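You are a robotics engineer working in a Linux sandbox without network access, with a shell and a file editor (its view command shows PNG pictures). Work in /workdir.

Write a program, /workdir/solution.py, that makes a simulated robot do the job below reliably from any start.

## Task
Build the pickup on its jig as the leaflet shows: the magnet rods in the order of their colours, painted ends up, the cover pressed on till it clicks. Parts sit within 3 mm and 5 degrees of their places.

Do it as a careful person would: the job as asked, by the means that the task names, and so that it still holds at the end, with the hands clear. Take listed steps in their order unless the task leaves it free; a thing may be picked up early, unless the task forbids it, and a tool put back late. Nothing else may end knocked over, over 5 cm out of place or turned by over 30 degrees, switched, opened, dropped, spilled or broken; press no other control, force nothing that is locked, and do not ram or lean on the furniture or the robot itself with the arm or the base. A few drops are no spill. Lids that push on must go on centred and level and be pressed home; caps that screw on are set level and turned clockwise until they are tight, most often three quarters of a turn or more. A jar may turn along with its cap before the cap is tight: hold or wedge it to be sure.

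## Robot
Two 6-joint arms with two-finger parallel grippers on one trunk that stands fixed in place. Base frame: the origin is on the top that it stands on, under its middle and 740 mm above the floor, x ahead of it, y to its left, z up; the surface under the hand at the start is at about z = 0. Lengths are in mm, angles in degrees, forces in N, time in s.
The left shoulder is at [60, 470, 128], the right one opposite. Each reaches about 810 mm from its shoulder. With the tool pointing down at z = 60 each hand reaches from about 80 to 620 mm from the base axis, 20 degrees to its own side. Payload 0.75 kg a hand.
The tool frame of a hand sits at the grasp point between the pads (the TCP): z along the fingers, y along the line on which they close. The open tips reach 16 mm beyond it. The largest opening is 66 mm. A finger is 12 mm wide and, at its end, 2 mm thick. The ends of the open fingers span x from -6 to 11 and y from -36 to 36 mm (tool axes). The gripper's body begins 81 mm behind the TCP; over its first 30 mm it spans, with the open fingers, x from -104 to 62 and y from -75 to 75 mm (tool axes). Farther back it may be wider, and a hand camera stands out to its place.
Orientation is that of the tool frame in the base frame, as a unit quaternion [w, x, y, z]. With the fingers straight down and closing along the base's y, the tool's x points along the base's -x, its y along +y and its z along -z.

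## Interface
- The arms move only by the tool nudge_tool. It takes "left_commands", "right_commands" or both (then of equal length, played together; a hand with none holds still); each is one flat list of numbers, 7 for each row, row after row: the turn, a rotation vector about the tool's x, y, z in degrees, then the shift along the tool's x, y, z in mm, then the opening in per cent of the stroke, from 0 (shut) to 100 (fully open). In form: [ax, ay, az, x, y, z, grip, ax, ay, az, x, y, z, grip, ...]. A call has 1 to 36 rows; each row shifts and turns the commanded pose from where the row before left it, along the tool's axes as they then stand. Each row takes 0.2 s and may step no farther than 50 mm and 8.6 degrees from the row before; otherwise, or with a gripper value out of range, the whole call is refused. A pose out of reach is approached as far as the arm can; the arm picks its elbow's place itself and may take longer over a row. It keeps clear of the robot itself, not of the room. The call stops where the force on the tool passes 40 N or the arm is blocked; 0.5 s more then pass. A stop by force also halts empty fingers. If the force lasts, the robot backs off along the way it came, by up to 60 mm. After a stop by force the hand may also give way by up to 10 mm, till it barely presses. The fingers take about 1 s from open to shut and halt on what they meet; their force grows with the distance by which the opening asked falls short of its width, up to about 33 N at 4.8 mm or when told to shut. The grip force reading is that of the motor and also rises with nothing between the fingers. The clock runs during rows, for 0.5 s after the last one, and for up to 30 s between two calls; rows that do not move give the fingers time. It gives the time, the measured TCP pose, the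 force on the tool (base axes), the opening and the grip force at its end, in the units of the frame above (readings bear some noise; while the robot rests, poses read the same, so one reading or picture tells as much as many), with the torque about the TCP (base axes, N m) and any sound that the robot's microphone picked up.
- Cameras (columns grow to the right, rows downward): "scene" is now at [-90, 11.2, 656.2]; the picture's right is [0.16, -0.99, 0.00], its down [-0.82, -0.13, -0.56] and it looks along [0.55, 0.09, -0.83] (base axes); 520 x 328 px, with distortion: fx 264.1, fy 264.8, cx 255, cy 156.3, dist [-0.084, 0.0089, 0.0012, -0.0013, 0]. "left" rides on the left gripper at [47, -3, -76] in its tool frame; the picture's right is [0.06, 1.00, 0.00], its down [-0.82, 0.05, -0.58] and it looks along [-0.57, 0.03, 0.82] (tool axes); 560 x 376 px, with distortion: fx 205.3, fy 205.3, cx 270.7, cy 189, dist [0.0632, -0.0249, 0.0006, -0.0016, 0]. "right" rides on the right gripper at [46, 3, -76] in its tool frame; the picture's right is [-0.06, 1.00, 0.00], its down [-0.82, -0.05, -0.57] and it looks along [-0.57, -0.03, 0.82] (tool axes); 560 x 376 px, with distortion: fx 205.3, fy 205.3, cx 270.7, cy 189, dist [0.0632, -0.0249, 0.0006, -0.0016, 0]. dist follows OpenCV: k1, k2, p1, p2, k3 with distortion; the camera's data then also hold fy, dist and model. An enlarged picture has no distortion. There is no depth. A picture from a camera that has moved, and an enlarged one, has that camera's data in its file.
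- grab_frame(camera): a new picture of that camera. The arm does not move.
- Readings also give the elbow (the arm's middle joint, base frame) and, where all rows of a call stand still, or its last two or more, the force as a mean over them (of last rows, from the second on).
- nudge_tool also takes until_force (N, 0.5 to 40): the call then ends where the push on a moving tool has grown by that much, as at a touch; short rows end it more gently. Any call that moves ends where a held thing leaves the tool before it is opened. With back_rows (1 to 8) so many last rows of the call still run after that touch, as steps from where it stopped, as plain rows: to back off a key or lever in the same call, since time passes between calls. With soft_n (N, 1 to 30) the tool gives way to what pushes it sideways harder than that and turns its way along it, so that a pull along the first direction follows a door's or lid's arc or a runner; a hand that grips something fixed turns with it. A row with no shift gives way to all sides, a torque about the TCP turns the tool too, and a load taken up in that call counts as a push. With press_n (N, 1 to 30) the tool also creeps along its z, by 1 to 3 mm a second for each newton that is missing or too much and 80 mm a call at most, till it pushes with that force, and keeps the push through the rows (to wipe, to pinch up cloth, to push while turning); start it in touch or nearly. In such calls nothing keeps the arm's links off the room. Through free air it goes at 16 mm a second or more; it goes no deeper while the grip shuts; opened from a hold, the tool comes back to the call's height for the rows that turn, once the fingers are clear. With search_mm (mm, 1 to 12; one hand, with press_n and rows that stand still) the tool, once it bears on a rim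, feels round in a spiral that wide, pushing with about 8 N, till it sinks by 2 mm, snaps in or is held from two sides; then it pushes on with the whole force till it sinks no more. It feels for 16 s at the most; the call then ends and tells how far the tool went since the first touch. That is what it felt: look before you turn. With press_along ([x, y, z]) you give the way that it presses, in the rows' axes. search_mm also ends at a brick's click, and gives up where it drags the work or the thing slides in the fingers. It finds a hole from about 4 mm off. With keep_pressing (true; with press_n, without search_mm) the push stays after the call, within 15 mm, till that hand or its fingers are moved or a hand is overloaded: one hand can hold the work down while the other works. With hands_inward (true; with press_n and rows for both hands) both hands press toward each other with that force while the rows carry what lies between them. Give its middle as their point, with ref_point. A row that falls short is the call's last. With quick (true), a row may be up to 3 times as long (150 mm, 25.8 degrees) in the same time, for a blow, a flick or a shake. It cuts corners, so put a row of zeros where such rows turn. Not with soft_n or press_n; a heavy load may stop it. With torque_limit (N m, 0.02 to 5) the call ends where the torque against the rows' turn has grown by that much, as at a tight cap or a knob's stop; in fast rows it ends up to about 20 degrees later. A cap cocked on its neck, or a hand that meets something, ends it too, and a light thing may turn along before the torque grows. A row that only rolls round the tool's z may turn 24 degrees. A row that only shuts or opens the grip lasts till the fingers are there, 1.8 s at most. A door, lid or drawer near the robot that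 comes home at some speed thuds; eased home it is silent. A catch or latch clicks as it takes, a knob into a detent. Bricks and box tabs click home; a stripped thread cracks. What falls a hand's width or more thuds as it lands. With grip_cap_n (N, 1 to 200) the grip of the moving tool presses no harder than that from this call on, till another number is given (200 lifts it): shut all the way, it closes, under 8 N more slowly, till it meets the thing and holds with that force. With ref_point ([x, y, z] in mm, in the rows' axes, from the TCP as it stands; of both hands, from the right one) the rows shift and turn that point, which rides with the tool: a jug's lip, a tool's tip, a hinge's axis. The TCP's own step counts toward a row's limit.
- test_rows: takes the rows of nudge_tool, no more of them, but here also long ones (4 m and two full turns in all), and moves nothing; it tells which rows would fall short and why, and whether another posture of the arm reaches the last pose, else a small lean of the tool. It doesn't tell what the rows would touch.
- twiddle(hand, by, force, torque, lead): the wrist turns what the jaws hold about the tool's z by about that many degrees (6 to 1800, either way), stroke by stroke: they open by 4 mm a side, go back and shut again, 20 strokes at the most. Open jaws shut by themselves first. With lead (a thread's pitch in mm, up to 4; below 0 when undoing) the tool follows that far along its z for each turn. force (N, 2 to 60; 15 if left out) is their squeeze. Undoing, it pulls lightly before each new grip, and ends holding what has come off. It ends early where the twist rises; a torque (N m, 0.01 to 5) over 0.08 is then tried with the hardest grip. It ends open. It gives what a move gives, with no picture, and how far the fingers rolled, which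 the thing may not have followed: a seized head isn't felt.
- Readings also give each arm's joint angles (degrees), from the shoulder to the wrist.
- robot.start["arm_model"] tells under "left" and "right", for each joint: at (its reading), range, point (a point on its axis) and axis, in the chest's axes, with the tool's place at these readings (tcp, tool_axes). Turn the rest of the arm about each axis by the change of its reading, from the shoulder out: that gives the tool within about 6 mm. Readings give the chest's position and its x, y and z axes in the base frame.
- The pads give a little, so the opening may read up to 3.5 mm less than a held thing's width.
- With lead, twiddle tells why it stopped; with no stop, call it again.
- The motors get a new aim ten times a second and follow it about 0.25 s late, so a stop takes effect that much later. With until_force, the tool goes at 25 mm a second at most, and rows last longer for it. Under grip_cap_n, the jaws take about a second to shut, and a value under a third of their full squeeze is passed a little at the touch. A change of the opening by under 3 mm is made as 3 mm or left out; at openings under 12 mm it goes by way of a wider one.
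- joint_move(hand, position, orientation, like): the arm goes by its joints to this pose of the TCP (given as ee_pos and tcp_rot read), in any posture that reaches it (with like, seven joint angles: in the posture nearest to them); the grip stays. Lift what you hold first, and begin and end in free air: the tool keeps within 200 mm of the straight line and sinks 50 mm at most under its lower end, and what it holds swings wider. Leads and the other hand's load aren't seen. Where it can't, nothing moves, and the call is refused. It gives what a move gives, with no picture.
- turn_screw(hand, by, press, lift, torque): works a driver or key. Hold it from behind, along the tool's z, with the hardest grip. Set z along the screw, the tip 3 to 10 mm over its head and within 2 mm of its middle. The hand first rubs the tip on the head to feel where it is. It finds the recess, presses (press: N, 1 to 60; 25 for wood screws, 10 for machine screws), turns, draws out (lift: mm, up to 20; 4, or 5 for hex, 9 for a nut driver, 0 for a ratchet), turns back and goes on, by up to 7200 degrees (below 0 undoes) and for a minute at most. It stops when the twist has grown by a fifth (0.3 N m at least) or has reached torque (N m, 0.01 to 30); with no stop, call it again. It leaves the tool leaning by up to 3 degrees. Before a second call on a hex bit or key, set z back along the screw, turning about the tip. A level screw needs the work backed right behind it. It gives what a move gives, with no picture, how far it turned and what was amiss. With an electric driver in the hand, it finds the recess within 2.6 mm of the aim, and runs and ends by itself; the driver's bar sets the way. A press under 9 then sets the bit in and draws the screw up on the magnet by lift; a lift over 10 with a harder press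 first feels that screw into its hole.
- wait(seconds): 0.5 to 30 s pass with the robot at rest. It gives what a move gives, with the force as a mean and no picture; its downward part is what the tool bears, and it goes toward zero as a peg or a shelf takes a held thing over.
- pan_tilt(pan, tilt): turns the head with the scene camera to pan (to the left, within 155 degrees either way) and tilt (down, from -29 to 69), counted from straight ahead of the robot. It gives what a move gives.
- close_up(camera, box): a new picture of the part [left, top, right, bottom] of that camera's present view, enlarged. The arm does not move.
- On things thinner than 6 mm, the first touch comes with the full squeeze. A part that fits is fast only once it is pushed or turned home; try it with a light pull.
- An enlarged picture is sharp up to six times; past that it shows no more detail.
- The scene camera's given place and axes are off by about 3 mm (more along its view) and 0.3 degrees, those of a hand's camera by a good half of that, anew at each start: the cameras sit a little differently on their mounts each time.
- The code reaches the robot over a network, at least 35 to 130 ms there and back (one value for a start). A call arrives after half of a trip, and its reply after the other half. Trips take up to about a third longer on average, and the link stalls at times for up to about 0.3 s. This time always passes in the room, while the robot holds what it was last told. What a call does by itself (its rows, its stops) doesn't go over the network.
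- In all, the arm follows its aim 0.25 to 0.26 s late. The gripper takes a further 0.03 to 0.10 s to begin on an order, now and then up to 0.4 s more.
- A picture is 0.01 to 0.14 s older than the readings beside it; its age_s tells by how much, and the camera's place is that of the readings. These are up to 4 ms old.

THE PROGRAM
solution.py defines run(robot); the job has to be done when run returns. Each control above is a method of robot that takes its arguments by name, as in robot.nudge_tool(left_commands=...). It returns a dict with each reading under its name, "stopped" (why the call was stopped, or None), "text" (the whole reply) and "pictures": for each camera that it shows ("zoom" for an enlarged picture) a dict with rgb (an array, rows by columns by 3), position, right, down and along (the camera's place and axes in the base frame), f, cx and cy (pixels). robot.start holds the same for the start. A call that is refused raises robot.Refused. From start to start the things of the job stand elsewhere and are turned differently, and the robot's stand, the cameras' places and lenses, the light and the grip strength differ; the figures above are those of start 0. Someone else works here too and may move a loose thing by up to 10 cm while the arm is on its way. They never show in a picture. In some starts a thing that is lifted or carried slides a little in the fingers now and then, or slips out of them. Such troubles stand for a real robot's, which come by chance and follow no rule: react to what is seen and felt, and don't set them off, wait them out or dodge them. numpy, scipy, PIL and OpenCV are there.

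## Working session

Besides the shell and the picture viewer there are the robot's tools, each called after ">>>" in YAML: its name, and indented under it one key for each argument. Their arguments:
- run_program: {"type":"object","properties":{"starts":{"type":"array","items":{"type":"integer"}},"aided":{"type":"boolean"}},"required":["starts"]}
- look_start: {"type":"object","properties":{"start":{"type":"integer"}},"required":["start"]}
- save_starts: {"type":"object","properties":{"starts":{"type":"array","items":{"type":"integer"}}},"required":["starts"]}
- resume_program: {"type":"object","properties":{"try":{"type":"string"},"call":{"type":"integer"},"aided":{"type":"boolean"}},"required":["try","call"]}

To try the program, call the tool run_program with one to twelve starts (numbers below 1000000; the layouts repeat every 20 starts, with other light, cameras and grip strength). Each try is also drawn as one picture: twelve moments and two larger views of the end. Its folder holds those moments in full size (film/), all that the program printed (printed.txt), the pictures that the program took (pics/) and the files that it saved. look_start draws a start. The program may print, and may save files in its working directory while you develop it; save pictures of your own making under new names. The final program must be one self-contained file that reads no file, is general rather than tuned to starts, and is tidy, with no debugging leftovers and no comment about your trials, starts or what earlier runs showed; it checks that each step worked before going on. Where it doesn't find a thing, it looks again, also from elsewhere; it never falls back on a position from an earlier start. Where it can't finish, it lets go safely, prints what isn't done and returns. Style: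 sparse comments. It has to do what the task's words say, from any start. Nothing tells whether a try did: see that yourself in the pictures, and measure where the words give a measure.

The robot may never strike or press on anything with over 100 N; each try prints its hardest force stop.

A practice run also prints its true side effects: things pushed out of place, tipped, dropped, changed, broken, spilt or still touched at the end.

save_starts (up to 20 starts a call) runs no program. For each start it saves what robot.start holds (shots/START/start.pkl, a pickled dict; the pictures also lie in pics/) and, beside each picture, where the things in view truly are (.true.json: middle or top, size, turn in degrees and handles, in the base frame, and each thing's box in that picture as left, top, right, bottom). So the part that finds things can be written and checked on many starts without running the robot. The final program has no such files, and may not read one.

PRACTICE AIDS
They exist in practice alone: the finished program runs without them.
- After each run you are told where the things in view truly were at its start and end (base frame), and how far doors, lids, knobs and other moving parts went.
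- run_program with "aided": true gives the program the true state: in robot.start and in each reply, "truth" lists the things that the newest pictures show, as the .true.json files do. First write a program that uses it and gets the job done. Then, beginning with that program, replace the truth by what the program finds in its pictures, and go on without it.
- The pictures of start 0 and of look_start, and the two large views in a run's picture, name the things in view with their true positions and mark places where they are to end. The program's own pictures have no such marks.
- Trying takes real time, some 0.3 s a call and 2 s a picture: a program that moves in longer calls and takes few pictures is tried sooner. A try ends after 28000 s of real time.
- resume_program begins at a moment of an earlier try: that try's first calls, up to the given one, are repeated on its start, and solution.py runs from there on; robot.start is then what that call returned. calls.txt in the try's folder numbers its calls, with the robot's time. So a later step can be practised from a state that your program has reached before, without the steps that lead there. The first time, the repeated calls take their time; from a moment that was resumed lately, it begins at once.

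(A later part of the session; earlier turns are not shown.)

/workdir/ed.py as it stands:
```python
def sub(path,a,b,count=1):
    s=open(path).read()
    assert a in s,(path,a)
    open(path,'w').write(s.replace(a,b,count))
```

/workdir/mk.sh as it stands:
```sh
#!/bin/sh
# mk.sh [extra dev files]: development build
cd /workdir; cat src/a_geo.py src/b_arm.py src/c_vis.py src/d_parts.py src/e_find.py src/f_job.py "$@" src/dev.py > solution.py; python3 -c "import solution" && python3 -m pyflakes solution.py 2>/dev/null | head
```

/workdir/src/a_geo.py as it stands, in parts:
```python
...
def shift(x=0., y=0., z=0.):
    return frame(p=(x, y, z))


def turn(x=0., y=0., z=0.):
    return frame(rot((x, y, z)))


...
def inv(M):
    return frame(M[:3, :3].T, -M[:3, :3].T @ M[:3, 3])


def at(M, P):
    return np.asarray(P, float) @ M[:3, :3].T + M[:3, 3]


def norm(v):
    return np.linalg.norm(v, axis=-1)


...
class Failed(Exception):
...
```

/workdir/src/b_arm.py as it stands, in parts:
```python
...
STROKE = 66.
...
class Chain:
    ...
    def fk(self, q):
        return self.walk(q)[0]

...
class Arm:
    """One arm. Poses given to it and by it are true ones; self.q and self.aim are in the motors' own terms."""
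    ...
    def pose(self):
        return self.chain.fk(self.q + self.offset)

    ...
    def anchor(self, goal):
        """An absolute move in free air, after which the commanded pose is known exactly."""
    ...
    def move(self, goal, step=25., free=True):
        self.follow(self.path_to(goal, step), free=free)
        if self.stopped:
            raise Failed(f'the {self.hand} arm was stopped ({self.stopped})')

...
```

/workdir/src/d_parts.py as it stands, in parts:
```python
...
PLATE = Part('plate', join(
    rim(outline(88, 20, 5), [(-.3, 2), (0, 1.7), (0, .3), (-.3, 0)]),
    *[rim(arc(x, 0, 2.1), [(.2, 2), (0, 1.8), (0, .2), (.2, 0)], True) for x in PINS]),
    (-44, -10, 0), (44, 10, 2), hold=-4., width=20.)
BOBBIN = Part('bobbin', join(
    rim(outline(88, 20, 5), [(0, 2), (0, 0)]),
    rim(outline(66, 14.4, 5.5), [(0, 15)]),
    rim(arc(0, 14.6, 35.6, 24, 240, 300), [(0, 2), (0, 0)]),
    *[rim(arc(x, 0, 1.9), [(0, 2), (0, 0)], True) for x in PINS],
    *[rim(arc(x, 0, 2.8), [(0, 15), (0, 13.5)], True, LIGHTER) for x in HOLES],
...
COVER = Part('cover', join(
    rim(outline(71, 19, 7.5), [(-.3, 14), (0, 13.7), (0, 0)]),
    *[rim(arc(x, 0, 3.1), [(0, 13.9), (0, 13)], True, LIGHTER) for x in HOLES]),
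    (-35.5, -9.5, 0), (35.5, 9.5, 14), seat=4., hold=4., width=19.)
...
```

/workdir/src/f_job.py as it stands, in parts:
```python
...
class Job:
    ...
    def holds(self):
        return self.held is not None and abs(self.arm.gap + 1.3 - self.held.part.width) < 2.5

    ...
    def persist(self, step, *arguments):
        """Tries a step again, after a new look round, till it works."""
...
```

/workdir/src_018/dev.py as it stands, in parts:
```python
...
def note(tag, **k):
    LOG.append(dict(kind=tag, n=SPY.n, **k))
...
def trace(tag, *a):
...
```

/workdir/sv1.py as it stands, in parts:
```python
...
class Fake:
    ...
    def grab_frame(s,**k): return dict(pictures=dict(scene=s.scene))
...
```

>>> run_program:
  starts: [17,18,7,15,19,4,5,6,9,10]
  aided: true

```text
start 17: the program ran to its end; ended at 121 s after 90 calls; force stops 0; side effects: pickup bobbin is still touched; picture: runs/020_start17/film.png
truly, at the start (base frame, mm): copper base plate middle [230.0, 210.0, 19.0], turned -90.0 degrees; wound bobbin middle [399.0, -75.0, 17.0], turned -21.0 degrees; short magnet rod middle [410.0, 59.0, 18.0], turned -140.0 degrees; medium magnet rod middle [190.0, -23.0, 19.0], turned 68.0 degrees; long magnet rod middle [300.0, -80.0, 20.0], turned -90.0 degrees; medium magnet rod middle [152.0, -244.0, 10.0], turned 155.0 degrees; white pickup cover middle [388.0, 152.0, 16.0], turned 32.0 degrees; pickup jig middle [275.0, 40.0, 26.0], turned -90.0 degrees; pickup leaflet middle [560.0, 40.0, 133.0], turned -90.0 degrees; brown parts board middle [295.0, 40.0, 9.0], turned -90.0 degrees
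truly, at the end (base frame, mm): copper base plate middle [275.0, 40.0, 36.0], turned 90.0 degrees; wound bobbin middle [268.0, 39.0, 88.0], turned -90.0 degrees; short magnet rod middle [410.0, 59.0, 18.0], turned -140.0 degrees; medium magnet rod middle [190.0, -23.0, 19.0], turned 68.0 degrees; long magnet rod middle [300.0, -80.0, 20.0], turned -90.0 degrees; white pickup cover middle [388.0, 152.0, 16.0], turned 32.0 degrees; pickup jig middle [275.0, 40.0, 26.0], turned -90.0 degrees; brown parts board middle [295.0, 40.0, 9.0], turned -90.0 degrees; pickup leaflet middle [560.0, 40.0, 133.0], turned -90.0 degrees
, rng.uniform(2, 10)) @ arm.pose() @ turn(y=rng.normal(0, 5)) @ turn(x=rng.normal(0, 4))) if not left.update(_=0) and not setattr(Arm, 'play', play) else None
             ~~~~~^^^^^^^^^^^^^^^^^^^^^^^^^^^^^^^^^^^^^^^^^^^^^^^
TypeError: shift() takes from 0 to 3 positional arguments but 4 were given

start 18: the program ran to its end; ended at 85 s after 74 calls; force stops 0; side effects: pickup bobbin is still touched; picture: runs/020_start18/film.png
truly, at the start (base frame, mm): copper base plate middle [130.0, 210.0, 19.0], turned -90.0 degrees; wound bobbin middle [275.0, 17.0, 17.0], turned 0.0 degrees; short magnet rod middle [204.0, 120.0, 18.0], turned -131.0 degrees; long magnet rod middle [200.0, -80.0, 20.0], turned -90.0 degrees; white pickup cover middle [322.0, 256.0, 16.0], turned 73.0 degrees; pickup leaflet middle [460.0, 40.0, 133.0], turned -90.0 degrees; pickup jig middle [175.0, 40.0, 26.0], turned -90.0 degrees; brown parts board middle [195.0, 40.0, 9.0], turned -90.0 degrees
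truly, at the end (base frame, mm): copper base plate middle [175.0, 40.0, 36.0], turned -90.0 degrees; wound bobbin middle [170.0, 40.0, 45.0], turned -90.0 degrees; short magnet rod middle [204.0, 120.0, 18.0], turned -131.0 degrees; long magnet rod middle [140.0, -176.0, 20.0], turned -90.0 degrees; long magnet rod middle [200.0, -80.0, 20.0], turned -90.0 degrees; short magnet rod middle [98.0, -109.0, 18.0], turned 103.0 degrees; white pickup cover middle [322.0, 256.0, 16.0], turned 72.0 degrees; pickup jig middle [175.0, 40.0, 26.0], turned -90.0 degrees; brown parts board middle [195.0, 40.0, 9.0], turned -90.0 degrees; pickup leaflet middle [460.0, 40.0, 133.0], turned -90.0 degrees
, rng.uniform(2, 10)) @ arm.pose() @ turn(y=rng.normal(0, 5)) @ turn(x=rng.normal(0, 4))) if not left.update(_=0) and not setattr(Arm, 'play', play) else None
             ~~~~~^^^^^^^^^^^^^^^^^^^^^^^^^^^^^^^^^^^^^^^^^^^^^^^
TypeError: shift() takes from 0 to 3 positional arguments but 4 were given

start 7: the program ran to its end; ended at 73 s after 68 calls; force stops 0; side effects: pickup bobbin is still touched; picture: runs/020_start7/film.png
truly, at the start (base frame, mm): copper base plate middle [130.0, 210.0, 19.0], turned -90.0 degrees; wound bobbin middle [315.0, 6.0, 17.0], turned -61.0 degrees; long magnet rod middle [200.0, -80.0, 20.0], turned -90.0 degrees; white pickup cover middle [332.0, 258.0, 14.0], turned -106.0 degrees; pickup leaflet middle [460.0, 40.0, 133.0], turned -90.0 degrees
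truly, at the end (base frame, mm): copper base plate middle [175.0, 40.0, 36.0], turned -90.0 degrees; wound bobbin middle [170.0, 40.0, 54.0], turned -90.0 degrees; medium magnet rod middle [113.0, 23.0, 19.0], turned -96.0 degrees; long magnet rod middle [140.0, -176.0, 20.0], turned -90.0 degrees; long magnet rod middle [200.0, -80.0, 20.0], turned -90.0 degrees; short magnet rod middle [85.0, 13.0, 18.0], turned 119.0 degrees; medium magnet rod middle [138.0, -203.0, 19.0], turned 99.0 degrees; white pickup cover middle [332.0, 258.0, 14.0], turned -106.0 degrees; pickup jig middle [175.0, 40.0, 26.0], turned -90.0 degrees; brown parts board middle [195.0, 40.0, 9.0], turned -90.0 degrees; pickup leaflet middle [460.0, 40.0, 133.0], turned -90.0 degrees
, rng.uniform(2, 10)) @ arm.pose() @ turn(y=rng.normal(0, 5)) @ turn(x=rng.normal(0, 4))) if not left.update(_=0) and not setattr(Arm, 'play', play) else None
             ~~~~~^^^^^^^^^^^^^^^^^^^^^^^^^^^^^^^^^^^^^^^^^^^^^^^
TypeError: shift() takes from 0 to 3 positional arguments but 4 were given

start 15: the program ran to its end; ended at 142 s after 116 calls; force stops 0; side effects: pickup bobbin is still touched; picture: runs/020_start15/film.png
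truly, at the start (base frame, mm): copper base plate middle [230.0, 160.0, 19.0], turned -90.0 degrees; wound bobbin middle [407.0, 0.0, 17.0], turned -144.0 degrees; short magnet rod middle [398.0, -80.0, 18.0], turned 14.0 degrees; medium magnet rod middle [377.0, -250.0, 19.0], turned 34.0 degrees; long magnet rod middle [240.0, -226.0, 20.0], turned -90.0 degrees; long magnet rod middle [300.0, -130.0, 20.0], turned -90.0 degrees; medium magnet rod middle [232.0, -266.0, 19.0], turned 152.0 degrees; white pickup cover middle [385.0, 84.0, 16.0], turned -19.0 degrees; pickup jig middle [275.0, -10.0, 26.0], turned -90.0 degrees; brown parts board middle [295.0, -10.0, 9.0], turned -90.0 degrees; pickup leaflet middle [560.0, -10.0, 133.0], turned -90.0 degrees
truly, at the end (base frame, mm): copper base plate middle [275.0, -10.0, 36.0], turned -90.0 degrees; wound bobbin middle [271.0, -10.0, 71.0], turned -90.0 degrees; short magnet rod middle [398.0, -80.0, 18.0], turned 14.0 degrees; medium magnet rod middle [377.0, -250.0, 19.0], turned 34.0 degrees; long magnet rod middle [240.0, -226.0, 20.0], turned -90.0 degrees; long magnet rod middle [300.0, -130.0, 20.0], turned -90.0 degrees; short magnet rod middle [157.0, -171.0, 9.0], turned 146.0 degrees; medium magnet rod middle [232.0, -266.0, 19.0], turned 152.0 degrees; white pickup cover middle [385.0, 84.0, 16.0], turned -19.0 degrees; pickup jig middle [275.0, -10.0, 26.0], turned -90.0 degrees; brown parts board middle [295.0, -10.0, 9.0], turned -90.0 degrees; pickup leaflet middle [560.0, -10.0, 133.0], turned -90.0 degrees
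, rng.uniform(2, 10)) @ arm.pose() @ turn(y=rng.normal(0, 5)) @ turn(x=rng.normal(0, 4))) if not left.update(_=0) and not setattr(Arm, 'play', play) else None
             ~~~~~^^^^^^^^^^^^^^^^^^^^^^^^^^^^^^^^^^^^^^^^^^^^^^^
TypeError: shift() takes from 0 to 3 positional arguments but 4 were given

start 19: the program ran to its end; ended at 69 s after 63 calls; force stops 0; side effects: pickup bobbin is still touched; picture: runs/020_start19/film.png
truly, at the start (base frame, mm): copper base plate middle [130.0, 160.0, 19.0], turned -90.0 degrees; wound bobbin middle [261.0, 46.0, 17.0], turned -89.0 degrees; short magnet rod middle [241.0, -127.0, 18.0], turned 51.0 degrees; medium magnet rod middle [155.0, 96.0, 19.0], turned 36.0 degrees; long magnet rod middle [200.0, -130.0, 20.0], turned -90.0 degrees; white pickup cover middle [256.0, -63.0, 16.0], turned 66.0 degrees; pickup leaflet middle [454.0, 27.0, 133.0], turned -88.0 degrees; pickup jig middle [175.0, -10.0, 26.0], turned -90.0 degrees; brown parts board middle [195.0, -10.0, 9.0], turned -90.0 degrees
truly, at the end (base frame, mm): copper base plate middle [175.0, -10.0, 36.0], turned -90.0 degrees; wound bobbin middle [169.0, -12.0, 88.0], turned -90.0 degrees; short magnet rod middle [241.0, -127.0, 18.0], turned 51.0 degrees; medium magnet rod middle [155.0, 96.0, 19.0], turned 36.0 degrees; long magnet rod middle [140.0, -226.0, 20.0], turned -90.0 degrees; long magnet rod middle [200.0, -130.0, 20.0], turned -90.0 degrees; short magnet rod middle [97.0, 1.0, 18.0], turned -47.0 degrees; white pickup cover middle [256.0, -63.0, 16.0], turned 66.0 degrees; pickup jig middle [175.0, -10.0, 26.0], turned -90.0 degrees; brown parts board middle [195.0, -10.0, 9.0], turned -90.0 degrees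; pickup leaflet middle [454.0, 27.0, 133.0], turned -88.0 degrees
, rng.uniform(2, 10)) @ arm.pose() @ turn(y=rng.normal(0, 5)) @ turn(x=rng.normal(0, 4))) if not left.update(_=0) and not setattr(Arm, 'play', play) else None
             ~~~~~^^^^^^^^^^^^^^^^^^^^^^^^^^^^^^^^^^^^^^^^^^^^^^^
TypeError: shift() takes from 0 to 3 positional arguments but 4 were given

start 4: the program ran to its end; ended at 84 s after 64 calls; force stops 0; side effects: pickup bobbin is still touched; picture: runs/020_start4/film.png
truly, at the start (base frame, mm): copper base plate middle [230.0, 210.0, 19.0], turned -90.0 degrees; wound bobbin middle [288.0, 255.0, 17.0], turned -81.0 degrees; medium magnet rod middle [205.0, 103.0, 19.0], turned -26.0 degrees; long magnet rod middle [240.0, -176.0, 20.0], turned -90.0 degrees; long magnet rod middle [300.0, -80.0, 20.0], turned -90.0 degrees; short magnet rod middle [211.0, 147.0, 18.0], turned 28.0 degrees; white pickup cover middle [366.0, -83.0, 16.0], turned -173.0 degrees; pickup jig middle [275.0, 40.0, 26.0], turned -90.0 degrees; brown parts board middle [295.0, 40.0, 9.0], turned -90.0 degrees; pickup leaflet middle [558.0, 11.0, 133.0], turned -89.0 degrees
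truly, at the end (base frame, mm): copper base plate middle [275.0, 40.0, 36.0], turned 90.0 degrees; wound bobbin middle [270.0, 42.0, 86.0], turned -90.0 degrees; medium magnet rod middle [205.0, 103.0, 19.0], turned -26.0 degrees; long magnet rod middle [240.0, -176.0, 20.0], turned -90.0 degrees; long magnet rod middle [300.0, -80.0, 20.0], turned -90.0 degrees; medium magnet rod middle [76.0, -148.0, 10.0], turned -101.0 degrees; white pickup cover middle [366.0, -83.0, 16.0], turned -173.0 degrees; pickup jig middle [275.0, 40.0, 26.0], turned -90.0 degrees; brown parts board middle [295.0, 40.0, 9.0], turned -90.0 degrees; pickup leaflet middle [558.0, 11.0, 133.0], turned -89.0 degrees
, rng.uniform(2, 10)) @ arm.pose() @ turn(y=rng.normal(0, 5)) @ turn(x=rng.normal(0, 4))) if not left.update(_=0) and not setattr(Arm, 'play', play) else None
             ~~~~~^^^^^^^^^^^^^^^^^^^^^^^^^^^^^^^^^^^^^^^^^^^^^^^
TypeError: shift() takes from 0 to 3 positional arguments but 4 were given

start 5: the program ran to its end; ended at 67 s after 60 calls; force stops 0; side effects: pickup bobbin is still touched; picture: runs/020_start5/film.png
truly, at the start (base frame, mm): copper base plate middle [130.0, 210.0, 19.0], turned -90.0 degrees; wound bobbin middle [202.0, 204.0, 17.0], turned -130.0 degrees; short magnet rod middle [271.0, 82.0, 18.0], turned 147.0 degrees; medium magnet rod middle [283.0, -225.0, 19.0], turned -37.0 degrees; long magnet rod middle [200.0, -80.0, 20.0], turned -90.0 degrees; short magnet rod middle [255.0, -253.0, 9.0], turned 140.0 degrees; white pickup cover middle [285.0, 255.0, 16.0], turned 132.0 degrees; pickup leaflet middle [450.0, 97.0, 133.0], turned -88.0 degrees; brown parts board middle [195.0, 40.0, 9.0], turned -90.0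 degrees; pickup jig middle [175.0, 40.0, 26.0], turned -90.0 degrees
truly, at the end (base frame, mm): copper base plate middle [175.0, 40.0, 36.0], turned -90.0 degrees; wound bobbin middle [170.0, 39.0, 87.0], turned -90.0 degrees; short magnet rod middle [271.0, 82.0, 18.0], turned 146.0 degrees; long magnet rod middle [140.0, -176.0, 20.0], turned -90.0 degrees; long magnet rod middle [200.0, -80.0, 20.0], turned -90.0 degrees; medium magnet rod middle [165.0, -158.0, 19.0], turned -143.0 degrees; white pickup cover middle [285.0, 255.0, 16.0], turned 132.0 degrees; pickup jig middle [175.0, 40.0, 26.0], turned -90.0 degrees; brown parts board middle [195.0, 40.0, 9.0], turned -90.0 degrees; pickup leaflet middle [450.0, 97.0, 133.0], turned -88.0 degrees
, rng.uniform(2, 10)) @ arm.pose() @ turn(y=rng.normal(0, 5)) @ turn(x=rng.normal(0, 4))) if not left.update(_=0) and not setattr(Arm, 'play', play) else None
             ~~~~~^^^^^^^^^^^^^^^^^^^^^^^^^^^^^^^^^^^^^^^^^^^^^^^
TypeError: shift() takes from 0 to 3 positional arguments but 4 were given

start 6: the program ran to its end; ended at 83 s after 67 calls; force stops 0; side effects: pickup bobbin is still touched; picture: runs/020_start6/film.png
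truly, at the start (base frame, mm): copper base plate middle [230.0, 210.0, 19.0], turned -90.0 degrees; wound bobbin middle [371.0, 111.0, 17.0], turned 125.0 degrees; short magnet rod middle [347.0, -59.0, 18.0], turned -156.0 degrees; medium magnet rod middle [199.0, -118.0, 19.0], turned -86.0 degrees; long magnet rod middle [240.0, -176.0, 20.0], turned -90.0 degrees; long magnet rod middle [300.0, -80.0, 20.0], turned -90.0 degrees; short magnet rod middle [181.0, -21.0, 18.0], turned 100.0 degrees; medium magnet rod middle [334.0, -200.0, 19.0], turned -108.0 degrees; white pickup cover middle [376.0, 246.0, 16.0], turned 100.0 degrees; pickup jig middle [275.0, 40.0, 26.0], turned -90.0 degrees; brown parts board middle [295.0, 40.0, 9.0], turned -90.0 degrees; pickup leaflet middle [551.0, 29.0, 133.0], turned -92.0 degrees
truly, at the end (base frame, mm): copper base plate middle [275.0, 41.0, 36.0], turned 90.0 degrees; wound bobbin middle [269.0, 41.0, 71.0], turned -90.0 degrees; short magnet rod middle [347.0, -59.0, 18.0], turned -156.0 degrees; medium magnet rod middle [199.0, -118.0, 19.0], turned -86.0 degrees; long magnet rod middle [240.0, -176.0, 20.0], turned -90.0 degrees; long magnet rod middle [300.0, -80.0, 20.0], turned -90.0 degrees; short magnet rod middle [181.0, -21.0, 18.0], turned 100.0 degrees; medium magnet rod middle [334.0, -200.0, 19.0], turned -108.0 degrees; white pickup cover middle [376.0, 246.0, 16.0], turned 100.0 degrees; pickup jig middle [275.0, 40.0, 26.0], turned -90.0 degrees; brown parts board middle [295.0, 40.0, 9.0], turned -90.0 degrees; pickup leaflet middle [551.0, 29.0, 133.0], turned -92.0 degrees
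, rng.uniform(2, 10)) @ arm.pose() @ turn(y=rng.normal(0, 5)) @ turn(x=rng.normal(0, 4))) if not left.update(_=0) and not setattr(Arm, 'play', play) else None
             ~~~~~^^^^^^^^^^^^^^^^^^^^^^^^^^^^^^^^^^^^^^^^^^^^^^^
TypeError: shift() takes from 0 to 3 positional arguments but 4 were given

start 9: the program ran to its end; ended at 91 s after 72 calls; force stops 0; side effects: pickup bobbin is still touched; picture: runs/020_start9/film.png
truly, at the start (base frame, mm): copper base plate middle [230.0, 210.0, 19.0], turned -90.0 degrees; wound bobbin middle [374.0, -45.0, 17.0], turned -157.0 degrees; short magnet rod middle [360.0, 54.0, 18.0], turned -80.0 degrees; long magnet rod middle [240.0, -176.0, 20.0], turned -90.0 degrees; long magnet rod middle [300.0, -80.0, 20.0], turned -90.0 degrees; short magnet rod middle [219.0, -105.0, 18.0], turned 71.0 degrees; medium magnet rod middle [267.0, -156.0, 19.0], turned 103.0 degrees; white pickup cover middle [295.0, 148.0, 16.0], turned -148.0 degrees; pickup jig middle [275.0, 40.0, 26.0], turned -90.0 degrees; brown parts board middle [295.0, 40.0, 9.0], turned -90.0 degrees; pickup leaflet middle [544.0, -8.0, 133.0], turned -90.0 degrees
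truly, at the end (base frame, mm): copper base plate middle [275.0, 40.0, 36.0], turned 90.0 degrees; wound bobbin middle [270.0, 39.0, 72.0], turned -90.0 degrees; short magnet rod middle [360.0, 54.0, 18.0], turned -80.0 degrees; long magnet rod middle [240.0, -176.0, 20.0], turned -90.0 degrees; long magnet rod middle [300.0, -80.0, 20.0], turned -90.0 degrees; short magnet rod middle [219.0, -105.0, 18.0], turned 71.0 degrees; medium magnet rod middle [267.0, -156.0, 19.0], turned 103.0 degrees; white pickup cover middle [295.0, 148.0, 16.0], turned -148.0 degrees; pickup jig middle [275.0, 40.0, 26.0], turned -90.0 degrees; brown parts board middle [295.0, 40.0, 9.0], turned -90.0 degrees; pickup leaflet middle [544.0, -8.0, 133.0], turned -90.0 degrees
, rng.uniform(2, 10)) @ arm.pose() @ turn(y=rng.normal(0, 5)) @ turn(x=rng.normal(0, 4))) if not left.update(_=0) and not setattr(Arm, 'play', play) else None
             ~~~~~^^^^^^^^^^^^^^^^^^^^^^^^^^^^^^^^^^^^^^^^^^^^^^^
TypeError: shift() takes from 0 to 3 positional arguments but 4 were given

start 10: the program ran to its end; ended at 75 s after 64 calls; force stops 0; side effects: pickup bobbin is still touched; picture: runs/020_start10/film.png
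truly, at the start (base frame, mm): copper base plate middle [180.0, 210.0, 19.0], turned -90.0 degrees; wound bobbin middle [322.0, 139.0, 17.0], turned 120.0 degrees; short magnet rod middle [385.0, 18.0, 9.0], turned -26.0 degrees; long magnet rod middle [250.0, -80.0, 20.0], turned -90.0 degrees; white pickup cover middle [349.0, 257.0, 16.0], turned 174.0 degrees; pickup leaflet middle [515.0, 31.0, 133.0], turned -89.0 degrees; pickup jig middle [225.0, 40.0, 26.0], turned -90.0 degrees; brown parts board middle [245.0, 40.0, 9.0], turned -90.0 degrees
truly, at the end (base frame, mm): copper base plate middle [225.0, 40.0, 36.0], turned -90.0 degrees; wound bobbin middle [219.0, 39.0, 70.0], turned -90.0 degrees; short magnet rod middle [385.0, 18.0, 9.0], turned -26.0 degrees; medium magnet rod middle [162.0, -72.0, 19.0], turned -109.0 degrees; long magnet rod middle [190.0, -176.0, 20.0], turned -90.0 degrees; long magnet rod middle [250.0, -80.0, 20.0], turned -90.0 degrees; short magnet rod middle [141.0, -24.0, 18.0], turned -157.0 degrees; medium magnet rod middle [119.0, -195.0, 19.0], turned 66.0 degrees; white pickup cover middle [349.0, 257.0, 16.0], turned 174.0 degrees; pickup jig middle [225.0, 40.0, 26.0], turned -90.0 degrees; brown parts board middle [245.0, 40.0, 9.0], turned -90.0 degrees; pickup leaflet middle [515.0, 31.0, 133.0], turned -89.0 degrees
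, rng.uniform(2, 10)) @ arm.pose() @ turn(y=rng.normal(0, 5)) @ turn(x=rng.normal(0, 4))) if not left.update(_=0) and not setattr(Arm, 'play', play) else None
             ~~~~~^^^^^^^^^^^^^^^^^^^^^^^^^^^^^^^^^^^^^^^^^^^^^^^
TypeError: shift() takes from 0 to 3 positional arguments but 4 were given
```

```bash
cd /workdir && cat > src/x_drop.py <<'E'

# dev: lets the held part slip out at a random moment
DROPS = dict(bobbin=3, cover=2, plate=0)
ONLY = (PLATE, BOBBIN, COVER)
def drop_build(self):
    rng = np.random.default_rng(int(abs(sum(self.robot.start['left_joint angles'])) * 100))
    job, left, fuse = self, dict(DROPS), [None]
    play = Arm.play
    def dropping(arm, aims, **o):
        if job.held is not None and arm.opening == 0 and left.get(job.held.part.name, 0) and job.holds():
            if fuse[0] is None:
                fuse[0] = rng.choice([2, 2, 3, 3, 4, 4, 5])
            fuse[0] -= 1
            if fuse[0] < 0:
                fuse[0] = None
                left[job.held.part.name] -= 1
                Arm.play = play
                try:
                    if norm(arm.chain.fk(aims[-1])[:2, 3] - arm.chain.fk(arm.q)[:2, 3]) > 40:
                        arm.play(aims[:max(1, int(len(aims) * rng.uniform(.4, .8)))])
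                    else:
                        arm.move(shift(*rng.normal(0, 6, 2), rng.uniform(3, 10)) @ arm.pose() @ turn(y=rng.normal(0, 4)) @ turn(x=rng.normal(0, 4)))
                    trace('DROP', job.held.part.name, at(inv(job.jig), (arm.pose() @ job.held.pose)[:3, 3]))
                    arm.opening = (job.held.part.width + 8) / STROKE * 100
                    arm.play([arm.aim] * 3)
                finally:
                    Arm.play = dropping
                raise Failed('dropped')
        return play(arm, aims, **o)
    Arm.play = dropping
    look_round = Job.look_round
    def looking(s, *a):
        look_round(s, *a)
        for t in s.robot.wait(seconds=.5).get('truth') or []:
            if ('bobbin' in t['name'] or 'cover' in t['name'] or 'plate' in t['name']):
                note('truth', truth=t)
        for t in s.robot.grab_frame(camera='scene').get('truth') or []:
            if ('bobbin' in t['name'] or 'cover' in t['name'] or 'plate' in t['name']):
                note('truth', truth=t)
                if t['tilt'] > 2: trace('TRUTH', t['name'], t['centre'], t['yaw'], t['tilt'])
    Job.look_round = looking
    for arm in self.arms:
        arm.anchor(arm.rest)
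    for part in ONLY:
        self.persist(self.fit_part, part, shift(0, 0, part.seat))
Job.build = drop_build
E
python3 - <<'E'
from ed import sub
sub('/workdir/src/x_drop.py','''        for t in s.robot.wait(seconds=.5).get('truth') or []:
            if ('bobbin' in t['name'] or 'cover' in t['name'] or 'plate' in t['name']):
                note('truth', truth=t)
''','')
E
./mk.sh src/x_drop.py
```

```text
(no output)
```

>>> run_program:
  starts: [17,18,7,15,19,4,5,9]
  aided: true

```text
start 17: the program ran to its end; ended at 171 s after 131 calls; force stops 1, the hardest at 40 N; side effects: none; picture: runs/021_start17/film.png
truly, at the start (base frame, mm): copper base plate middle [230.0, 210.0, 19.0], turned -90.0 degrees; wound bobbin middle [399.0, -75.0, 17.0], turned -21.0 degrees; short magnet rod middle [410.0, 59.0, 18.0], turned -140.0 degrees; medium magnet rod middle [190.0, -23.0, 19.0], turned 68.0 degrees; long magnet rod middle [300.0, -80.0, 20.0], turned -90.0 degrees; medium magnet rod middle [152.0, -244.0, 10.0], turned 155.0 degrees; white pickup cover middle [388.0, 152.0, 16.0], turned 32.0 degrees; pickup jig middle [275.0, 40.0, 26.0], turned -90.0 degrees; pickup leaflet middle [560.0, 40.0, 133.0], turned -90.0 degrees; brown parts board middle [295.0, 40.0, 9.0], turned -90.0 degrees
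truly, at the end (base frame, mm): copper base plate middle [276.0, 40.0, 36.0], turned 90.0 degrees; wound bobbin middle [328.0, 36.0, 17.0], turned -90.0 degrees; short magnet rod middle [410.0, 59.0, 18.0], turned -140.0 degrees; medium magnet rod middle [190.0, -23.0, 19.0], turned 68.0 degrees; long magnet rod middle [240.0, -176.0, 20.0], turned -90.0 degrees; long magnet rod middle [300.0, -80.0, 20.0], turned -90.0 degrees; short magnet rod middle [211.0, -120.0, 18.0], turned -122.0 degrees; medium magnet rod middle [152.0, -244.0, 10.0], turned 155.0 degrees; white pickup cover middle [388.0, 152.0, 16.0], turned 32.0 degrees; pickup jig middle [275.0, 40.0, 26.0], turned -90.0 degrees; brown parts board middle [295.0, 40.0, 9.0], turned -90.0 degrees; pickup leaflet middle [560.0, 40.0, 133.0], turned -90.0 degrees
Not done: it found no way there; nothing moved
Not done: it found no way there; nothing moved

start 18: the program ran to its end; ended at 175 s after 165 calls; force stops 0; side effects: none; picture: runs/021_start18/film.png
truly, at the start (base frame, mm): copper base plate middle [130.0, 210.0, 19.0], turned -90.0 degrees; wound bobbin middle [275.0, 17.0, 17.0], turned 0.0 degrees; short magnet rod middle [204.0, 120.0, 18.0], turned -131.0 degrees; long magnet rod middle [200.0, -80.0, 20.0], turned -90.0 degrees; white pickup cover middle [322.0, 256.0, 16.0], turned 73.0 degrees; pickup leaflet middle [460.0, 40.0, 133.0], turned -90.0 degrees; pickup jig middle [175.0, 40.0, 26.0], turned -90.0 degrees; brown parts board middle [195.0, 40.0, 9.0], turned -90.0 degrees
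truly, at the end (base frame, mm): copper base plate middle [175.0, 40.0, 36.0], turned -90.0 degrees; wound bobbin middle [205.0, 52.0, 37.0], turned -89.0 degrees; short magnet rod middle [204.0, 120.0, 18.0], turned -131.0 degrees; long magnet rod middle [140.0, -176.0, 20.0], turned -90.0 degrees; long magnet rod middle [200.0, -80.0, 20.0], turned -90.0 degrees; short magnet rod middle [98.0, -109.0, 18.0], turned 103.0 degrees; white pickup cover middle [322.0, 256.0, 16.0], turned 73.0 degrees; pickup leaflet middle [460.0, 40.0, 133.0], turned -90.0 degrees; pickup jig middle [175.0, 40.0, 26.0], turned -90.0 degrees; brown parts board middle [195.0, 40.0, 9.0], turned -90.0 degrees
Not done: the bobbin is not where it was

start 7: the program ran to its end; ended at 194 s after 197 calls; force stops 0; side effects: none; picture: runs/021_start7/film.png
truly, at the start (base frame, mm): copper base plate middle [130.0, 210.0, 19.0], turned -90.0 degrees; wound bobbin middle [315.0, 6.0, 17.0], turned -61.0 degrees; long magnet rod middle [200.0, -80.0, 20.0], turned -90.0 degrees; white pickup cover middle [332.0, 258.0, 14.0], turned -106.0 degrees; pickup leaflet middle [460.0, 40.0, 133.0], turned -90.0 degrees
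truly, at the end (base frame, mm): copper base plate middle [175.0, 40.0, 36.0], turned -90.0 degrees; wound bobbin middle [205.0, 43.0, 37.0], turned -93.0 degrees; short magnet rod middle [278.0, 177.0, 18.0], turned 151.0 degrees; medium magnet rod middle [113.0, 23.0, 19.0], turned -95.0 degrees; long magnet rod middle [140.0, -176.0, 20.0], turned -90.0 degrees; long magnet rod middle [200.0, -80.0, 20.0], turned -90.0 degrees; short magnet rod middle [85.0, 13.0, 18.0], turned 119.0 degrees; medium magnet rod middle [138.0, -203.0, 19.0], turned 99.0 degrees; white pickup cover middle [332.0, 258.0, 14.0], turned -106.0 degrees; pickup leaflet middle [460.0, 40.0, 133.0], turned -90.0 degrees; pickup jig middle [175.0, 40.0, 26.0], turned -90.0 degrees; brown parts board middle [195.0, 40.0, 9.0], turned -90.0 degrees
Not done: the bobbin is not where it was

start 15: the program ran to its end; ended at 190 s after 159 calls; force stops 0; side effects: none; picture: runs/021_start15/film.png
truly, at the start (base frame, mm): copper base plate middle [230.0, 160.0, 19.0], turned -90.0 degrees; wound bobbin middle [407.0, 0.0, 17.0], turned -144.0 degrees; short magnet rod middle [398.0, -80.0, 18.0], turned 14.0 degrees; medium magnet rod middle [377.0, -250.0, 19.0], turned 34.0 degrees; long magnet rod middle [240.0, -226.0, 20.0], turned -90.0 degrees; long magnet rod middle [300.0, -130.0, 20.0], turned -90.0 degrees; medium magnet rod middle [232.0, -266.0, 19.0], turned 152.0 degrees; white pickup cover middle [385.0, 84.0, 16.0], turned -19.0 degrees; pickup jig middle [275.0, -10.0, 26.0], turned -90.0 degrees; brown parts board middle [295.0, -10.0, 9.0], turned -90.0 degrees; pickup leaflet middle [560.0, -10.0, 133.0], turned -90.0 degrees
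truly, at the end (base frame, mm): copper base plate middle [275.0, -10.0, 36.0], turned -90.0 degrees; wound bobbin middle [328.0, -6.0, 17.0], turned -90.0 degrees; short magnet rod middle [398.0, -80.0, 18.0], turned 14.0 degrees; medium magnet rod middle [377.0, -250.0, 19.0], turned 34.0 degrees; long magnet rod middle [240.0, -226.0, 20.0], turned -90.0 degrees; long magnet rod middle [300.0, -130.0, 20.0], turned -90.0 degrees; short magnet rod middle [157.0, -171.0, 9.0], turned 146.0 degrees; medium magnet rod middle [232.0, -266.0, 19.0], turned 152.0 degrees; white pickup cover middle [385.0, 84.0, 16.0], turned -19.0 degrees; pickup jig middle [275.0, -10.0, 26.0], turned -90.0 degrees; brown parts board middle [295.0, -10.0, 9.0], turned -90.0 degrees; pickup leaflet middle [560.0, -10.0, 133.0], turned -90.0 degrees
Not done: the bobbin is not where it was

start 19: the program ran to its end; ended at 184 s after 233 calls; force stops 0; side effects: none; picture: runs/021_start19/film.png
truly, at the start (base frame, mm): copper base plate middle [130.0, 160.0, 19.0], turned -90.0 degrees; wound bobbin middle [261.0, 46.0, 17.0], turned -89.0 degrees; short magnet rod middle [241.0, -127.0, 18.0], turned 51.0 degrees; medium magnet rod middle [155.0, 96.0, 19.0], turned 36.0 degrees; long magnet rod middle [200.0, -130.0, 20.0], turned -90.0 degrees; white pickup cover middle [256.0, -63.0, 16.0], turned 66.0 degrees; pickup leaflet middle [454.0, 27.0, 133.0], turned -88.0 degrees; pickup jig middle [175.0, -10.0, 26.0], turned -90.0 degrees; brown parts board middle [195.0, -10.0, 9.0], turned -90.0 degrees
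truly, at the end (base frame, mm): copper base plate middle [175.0, -10.0, 36.0], turned -90.0 degrees; wound bobbin middle [223.0, -16.0, 22.0], turned -90.0 degrees; short magnet rod middle [241.0, -127.0, 18.0], turned 51.0 degrees; medium magnet rod middle [155.0, 96.0, 19.0], turned 36.0 degrees; long magnet rod middle [140.0, -226.0, 20.0], turned -90.0 degrees; long magnet rod middle [200.0, -130.0, 20.0], turned -90.0 degrees; short magnet rod middle [97.0, 1.0, 18.0], turned -47.0 degrees; medium magnet rod middle [73.0, -279.0, 19.0], turned 6.0 degrees; white pickup cover middle [256.0, -63.0, 16.0], turned 66.0 degrees; pickup leaflet middle [454.0, 27.0, 133.0], turned -88.0 degrees; brown parts board middle [195.0, -10.0, 9.0], turned -90.0 degrees; pickup jig middle [175.0, -10.0, 26.0], turned -90.0 degrees
Not done: no bobbin is to be seen

start 4: the program ran to its end; ended at 212 s after 186 calls; force stops 0; side effects: none; picture: runs/021_start4/film.png
truly, at the start (base frame, mm): copper base plate middle [230.0, 210.0, 19.0], turned -90.0 degrees; wound bobbin middle [288.0, 255.0, 17.0], turned -81.0 degrees; medium magnet rod middle [205.0, 103.0, 19.0], turned -26.0 degrees; long magnet rod middle [240.0, -176.0, 20.0], turned -90.0 degrees; long magnet rod middle [300.0, -80.0, 20.0], turned -90.0 degrees; short magnet rod middle [211.0, 147.0, 18.0], turned 28.0 degrees; white pickup cover middle [366.0, -83.0, 16.0], turned -173.0 degrees; pickup jig middle [275.0, 40.0, 26.0], turned -90.0 degrees; brown parts board middle [295.0, 40.0, 9.0], turned -90.0 degrees; pickup leaflet middle [558.0, 11.0, 133.0], turned -89.0 degrees
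truly, at the end (base frame, mm): copper base plate middle [275.0, 40.0, 36.0], turned 90.0 degrees; wound bobbin middle [201.0, 38.0, 17.0], turned -89.0 degrees; medium magnet rod middle [205.0, 103.0, 19.0], turned -26.0 degrees; long magnet rod middle [240.0, -176.0, 20.0], turned -90.0 degrees; long magnet rod middle [300.0, -80.0, 20.0], turned -90.0 degrees; medium magnet rod middle [76.0, -148.0, 10.0], turned -101.0 degrees; white pickup cover middle [366.0, -83.0, 16.0], turned -173.0 degrees; pickup jig middle [275.0, 40.0, 26.0], turned -90.0 degrees; brown parts board middle [295.0, 40.0, 9.0], turned -90.0 degrees; pickup leaflet middle [558.0, 11.0, 133.0], turned -89.0 degrees
Not done: the bobbin is not where it was

start 5: the program ran to its end; ended at 386 s after 333 calls; force stops 0; side effects: pickup bobbin is still touched; picture: runs/021_start5/film.png
truly, at the start (base frame, mm): copper base plate middle [130.0, 210.0, 19.0], turned -90.0 degrees; wound bobbin middle [202.0, 204.0, 17.0], turned -130.0 degrees; short magnet rod middle [271.0, 82.0, 18.0], turned 147.0 degrees; medium magnet rod middle [283.0, -225.0, 19.0], turned -37.0 degrees; long magnet rod middle [200.0, -80.0, 20.0], turned -90.0 degrees; short magnet rod middle [255.0, -253.0, 9.0], turned 140.0 degrees; white pickup cover middle [285.0, 255.0, 16.0], turned 132.0 degrees; pickup leaflet middle [450.0, 97.0, 133.0], turned -88.0 degrees; brown parts board middle [195.0, 40.0, 9.0], turned -90.0 degrees; pickup jig middle [175.0, 40.0, 26.0], turned -90.0 degrees
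truly, at the end (base frame, mm): copper base plate middle [177.0, 36.0, 36.0], turned -90.0 degrees; wound bobbin middle [317.0, 361.0, 222.0], turned -33.0 degrees; short magnet rod middle [272.0, 81.0, 18.0], turned 147.0 degrees; medium magnet rod middle [284.0, -226.0, 19.0], turned -37.0 degrees; long magnet rod middle [141.0, -178.0, 20.0], turned -90.0 degrees; long magnet rod middle [201.0, -81.0, 20.0], turned -90.0 degrees; short magnet rod middle [255.0, -253.0, 9.0], turned 140.0 degrees; medium magnet rod middle [166.0, -159.0, 19.0], turned -143.0 degrees; white pickup cover middle [140.0, 39.0, 30.0], turned 92.0 degrees; pickup leaflet middle [450.0, 97.0, 133.0], turned -88.0 degrees; pickup jig middle [177.0, 36.0, 26.0], turned -90.0 degrees; brown parts board middle [196.0, 39.0, 9.0], turned -90.0 degrees
Not done: the cover is not where it was

start 9: the program ran to its end; ended at 191 s after 165 calls; force stops 0; side effects: none; picture: runs/021_start9/film.png
truly, at the start (base frame, mm): copper base plate middle [230.0, 210.0, 19.0], turned -90.0 degrees; wound bobbin middle [374.0, -45.0, 17.0], turned -157.0 degrees; short magnet rod middle [360.0, 54.0, 18.0], turned -80.0 degrees; long magnet rod middle [240.0, -176.0, 20.0], turned -90.0 degrees; long magnet rod middle [300.0, -80.0, 20.0], turned -90.0 degrees; short magnet rod middle [219.0, -105.0, 18.0], turned 71.0 degrees; medium magnet rod middle [267.0, -156.0, 19.0], turned 103.0 degrees; white pickup cover middle [295.0, 148.0, 16.0], turned -148.0 degrees; pickup jig middle [275.0, 40.0, 26.0], turned -90.0 degrees; brown parts board middle [295.0, 40.0, 9.0], turned -90.0 degrees; pickup leaflet middle [544.0, -8.0, 133.0], turned -90.0 degrees
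truly, at the end (base frame, mm): copper base plate middle [275.0, 40.0, 36.0], turned 90.0 degrees; wound bobbin middle [306.0, 39.0, 37.0], turned -88.0 degrees; short magnet rod middle [360.0, 54.0, 18.0], turned -80.0 degrees; medium magnet rod middle [193.0, -92.0, 19.0], turned -174.0 degrees; long magnet rod middle [240.0, -176.0, 20.0], turned -90.0 degrees; long magnet rod middle [300.0, -80.0, 20.0], turned -90.0 degrees; short magnet rod middle [219.0, -105.0, 18.0], turned 71.0 degrees; medium magnet rod middle [267.0, -156.0, 19.0], turned 103.0 degrees; white pickup cover middle [295.0, 148.0, 16.0], turned -148.0 degrees; pickup jig middle [275.0, 40.0, 26.0], turned -90.0 degrees; brown parts board middle [295.0, 40.0, 9.0], turned -90.0 degrees; pickup leaflet middle [544.0, -8.0, 133.0], turned -90.0 degrees
Not done: the bobbin is not where it was
```

```bash
cd /workdir && for s in 17 18 7 15 19 4 5 9; do echo "== $s"; grep -v -E 'SURVEY|CHECK|PECK' runs/021_start$s/brief.txt | cut -c1-120 | tail -n +2; done
```

```text
== 17
51 PLAN bobbin [405.4 -67.1   9. ] 0.0 6.6 right [-0. 12.  0.]
73 DROP bobbin [10.5  8.6 44.8]
74 LOST? dropped
80 FAILED the bobbin does not sit in its place
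97 TRUTH wound bobbin [328.0, 36.0, 17.0] -90.0 175
97 PLAN bobbin [332.2  38.3   9. ] 0.0 43.4 left [   6.2  -28.  -177.1]
100 FAILED the bobbin is not where it was
118 TRUTH wound bobbin [328.0, 36.0, 17.0] -90.0 175
118 PLAN bobbin [331.3  38.3   9. ] 0.0 51.0 left [18.   4.   0.6]
121 PLAN bobbin [301.1  44.2   9.5] 61.6 358.8 left [ 18.4  27.7 175. ]
125 PLAN bobbin [314.6  68.1  14.7] 130.3 1584.7 left [17.9 11.9  1.9]
128 FAILED the left arm was stopped (stopped in row 18 (left hand): the force on the tool passed its limit at 40 N (the 
129 FAILED it found no way there; nothing moved
130 FAILED it found no way there; nothing moved
END 131 170.9
== 18
48 PLAN bobbin [276.2  26.2   9. ] 0.0 5.3 left [-18.8  -0.  179. ]
65 DROP bobbin [-11.4   8.7  18. ]
66 LOST? dropped
73 FAILED the bobbin does not sit in its place
90 TRUTH wound bobbin [205.0, 52.0, 37.0] -89.0 103
90 PLAN bobbin [203.6  56.1  23. ] 0.0 16.2 right [  18.6  -18.6 -176.8]
100 FAILED the bobbin is not where it was
118 TRUTH wound bobbin [205.0, 52.0, 37.0] -89.0 103
118 PLAN bobbin [204.  56.  23.] 0.0 13.3 left [  6.3  -0.  179.9]
121 FAILED the bobbin is not where it was
139 TRUTH wound bobbin [205.0, 52.0, 37.0] -89.0 103
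139 PLAN bobbin [207.9  55.9  23. ] 0.0 11.0 right [-0.  4.  0.]
142 FAILED the bobbin is not where it was
160 TRUTH wound bobbin [205.0, 52.0, 37.0] -89.0 103
160 PLAN bobbin [203.8  56.2  23. ] 0.0 18.2 right [  18.7   -9.3 -178.1]
163 FAILED the bobbin is not where it was
END 165 175.0
== 7
18 PLAN plate [130.1 207.4  18. ] 0.0 5.0 left [-0.  4.  0.]
57 PLAN bobbin [318.6   7.3   9. ] 0.0 5.6 left [-18.8  -0.  179. ]
75 DROP bobbin [ 6.9  1.9 19.9]
76 LOST? dropped
83 FAILED the bobbin does not sit in its place
100 TRUTH wound bobbin [172.0, 34.0, 48.0] -91.0 5
100 TRUTH white pickup cover [332.0, 258.0, 14.0] -106.0 23
100 PLAN bobbin [178.3  32.3  37. ] 0.0 6.5 right [-0. 12.  0.]
123 DROP bobbin [-6.6  0.6 34.1]
124 LOST? dropped
130 FAILED the bobbin does not sit in its place
148 TRUTH wound bobbin [205.0, 43.0, 37.0] -93.0 103
148 TRUTH white pickup cover [332.0, 258.0, 14.0] -106.0 23
148 PLAN bobbin [201.8  40.9  23. ] 0.0 20.2 left [-17.9  11.9  -1.9]
151 FAILED the bobbin is not where it was
170 TRUTH wound bobbin [205.0, 43.0, 37.0] -93.0 103
170 TRUTH white pickup cover [332.0, 258.0, 14.0] -106.0 23
170 PLAN bobbin [201.9  41.1  23. ] 0.0 22.2 left [-17.9  11.9  -1.9]
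173 FAILED the bobbin is not where it was
192 TRUTH wound bobbin [205.0, 43.0, 37.0] -93.0 103
192 TRUTH white pickup cover [332.0, 258.0, 14.0] -106.0 23
192 PLAN bobbin [202.1  40.7  23. ] 0.0 20.9 right [  18.4  -27.7 -175. ]
195 FAILED the bobbin is not where it was
END 197 193.9
== 15
47 PLAN bobbin [413.4   1.7   9. ] 0.0 7.2 right [-0. 12.  0.]
67 DROP bobbin [-4.9 19.1 45.1]
68 LOST? dropped
74 FAILED the bobbin does not sit in its place
91 TRUTH wound bobbin [328.0, -6.0, 17.0] -90.0 175
91 PLAN bobbin [334.4  -0.5   9. ] 0.0 33.3 left [  -6.2   28.  -177.1]
94 FAILED the bobbin is not where it was
112 TRUTH wound bobbin [328.0, -6.0, 17.0] -90.0 175
112 PLAN bobbin [328.6  -0.    9. ] 0.0 57.1 right [ 17.9 -11.9  -1.9]
115 FAILED the bobbin is not where it was
133 TRUTH wound bobbin [328.0, -6.0, 17.0] -90.0 175
133 PLAN bobbin [328.4  -0.1   9. ] 0.0 59.2 right [ 17.9 -11.9  -1.9]
136 FAILED the bobbin is not where it was
154 TRUTH wound bobbin [328.0, -6.0, 17.0] -90.0 175
154 PLAN bobbin [333.4  -0.5   9. ] 0.0 40.4 left [18.   4.   0.6]
157 FAILED the bobbin is not where it was
END 159 189.9
== 19
53 PLAN bobbin [266.1  40.3   9. ] 0.0 5.1 left [-18.8  -0.  179. ]
68 DROP bobbin [ 7.4  1.5 50.4]
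69 LOST? dropped
75 FAILED the bobbin does not sit in its place
91 PLAN bobbin [175.2 -28.1  37. ] 0.0 5.9 right [-0. 12.  0.]
111 DROP bobbin [ 4.7 10.  57.3]
112 LOST? dropped
118 FAILED the bobbin does not sit in its place
133 TRUTH wound bobbin [223.0, -16.0, 22.0] -90.0 109
144 SEARCH bobbin
156 SEARCH bobbin
156 FAILED no bobbin is to be seen
171 TRUTH wound bobbin [223.0, -16.0, 22.0] -90.0 109
182 SEARCH bobbin
194 SEARCH bobbin
194 FAILED no bobbin is to be seen
209 TRUTH wound bobbin [223.0, -16.0, 22.0] -90.0 109
220 SEARCH bobbin
232 SEARCH bobbin
232 FAILED no bobbin is to be seen
END 233 184.4
== 4
52 PLAN bobbin [291.6 259.9   9. ] 0.0 3.8 left [-0. 12.  0.]
57 FAILED the bobbin is not where it was
75 PLAN bobbin [317.5 190.9   9. ] 0.0 7.6 left [-18.8  -0.  179. ]
90 DROP bobbin [  3.1 -11.3  47. ]
91 LOST? dropped
97 FAILED the bobbin does not sit in its place
113 TRUTH wound bobbin [256.0, 39.0, 39.0] -89.0 40
113 PLAN bobbin [260.5  42.4  23. ] 0.0 25.5 right [   6.3   -9.4 -179.4]
123 PLAN bobbin [262.9  41.4  35.3] 40.3 5.8 right [-0. 12.  0.]
136 DROP bobbin [  3.  -24.5  56.9]
137 LOST? dropped
143 FAILED the bobbin does not sit in its place
160 TRUTH wound bobbin [201.0, 38.0, 17.0] -89.0 180
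160 PLAN bobbin [198.5  39.8   9. ] 0.0 9.9 right [ -6.3  -0.  179.9]
163 FAILED the bobbin is not where it was
181 TRUTH wound bobbin [201.0, 38.0, 17.0] -89.0 180
181 PLAN bobbin [196.7  39.8   9. ] 0.0 10.4 left [-0. 12.  0.]
184 FAILED the bobbin is not where it was
END 186 211.6
== 5
53 PLAN bobbin [201.3 203.9   9. ] 0.0 3.5 left [-18.8  -0.  179. ]
67 DROP bobbin [-79.1  29.4  47.1]
68 LOST? dropped
74 FAILED the bobbin does not sit in its place
91 TRUTH wound bobbin [201.0, 123.0, 31.0] -110.0 26
91 PLAN bobbin [208.5 128.5   9. ] 0.0 7.4 left [-18.8  -0.  179. ]
94 PLAN bobbin [199.8 120.3  22.7] 25.2 6.1 left [-18.8  -0.  179. ]
109 DROP bobbin [ 0.2 -0.2 52.8]
110 LOST? dropped
114 PLAN cover [280.6 257.8   9. ] 0.0 4.3 left [-0.  4.  0.]
127 DROP cover [-99.7  79.4  44.5]
128 LOST? dropped
141 PRESS 0 False [-1.7  1.7  0.9 -0.9 -1.9  0. ]
151 PRESS -16 False [-0.5  0.7  1.1 -0.4 -1.2  0. ]
162 PRESS 16 False [-1.3  0.3  0.9 -0.5 -1.2  0.2]
170 PRESS 0 False [-1.7  0.8  0.8 -0.4 -1.9 -0.1]
173 FAILED the cover does not click
188 PLAN cover [249.  144.9   9. ] 0.0 7.8 left [-0.  4.  0.]
200 DROP cover [ 1.  -3.  44.9]
201 LOST? dropped
211 PRESS 0 False [ 1.3 -0.5  0.8 -0.2 -0.9  0. ]
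219 PRESS -16 False [-2.   0.7  0.9 -0.5 -1.8  0. ]
229 PRESS 16 False [-1.6 -0.1  1.3 -0.4 -1.4 -0.2]
240 PRESS 0 False [-1.7  0.7  1.1 -0.4 -1.1  0.1]
243 FAILED the cover does not click
258 TRUTH white pickup cover [139.0, 40.0, 30.0] 92.0 180
258 PLAN cover [129.3  42.3  23. ] 0.0 10.0 right [-0.  4.  0.]
271 FAILED the right hand's camera can't make out the jig
286 TRUTH white pickup cover [139.0, 40.0, 30.0] 92.0 180
286 PLAN cover [129.2  42.3  23. ] 0.0 12.0 right [-0.  4.  0.]
299 FAILED the right hand's camera can't make out the jig
314 TRUTH white pickup cover [139.0, 40.0, 30.0] 92.0 180
314 PLAN cover [129.3  42.3  23. ] 0.0 13.2 left [-0.  4.  0.]
330 FAILED the cover is not where it was
END 333 386.5
== 9
51 PLAN bobbin [374.3 -52.5   9. ] 0.0 6.6 right [-0. 12.  0.]
73 DROP bobbin [ 1.2  1.6 50.7]
74 LOST? dropped
80 FAILED the bobbin does not sit in its place
97 TRUTH wound bobbin [306.0, 39.0, 37.0] -88.0 103
97 PLAN bobbin [302.7  36.4  23. ] 0.0 8.3 left [ -6.3  -0.  179.9]
100 FAILED the bobbin is not where it was
118 TRUTH wound bobbin [306.0, 39.0, 37.0] -88.0 103
118 PLAN bobbin [302.5  36.6  23. ] 0.0 10.4 left [ -6.3  -0.  179.9]
121 FAILED the bobbin is not where it was
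139 TRUTH wound bobbin [306.0, 39.0, 37.0] -88.0 103
139 PLAN bobbin [302.4  36.5  23. ] 0.0 11.5 right [ -6.3  -0.  179.9]
142 FAILED the bobbin is not where it was
160 TRUTH wound bobbin [306.0, 39.0, 37.0] -88.0 103
160 PLAN bobbin [302.5  36.6  23. ] 0.0 12.4 left [ -6.3  -0.  179.9]
163 FAILED the bobbin is not where it was
END 165 190.9
```

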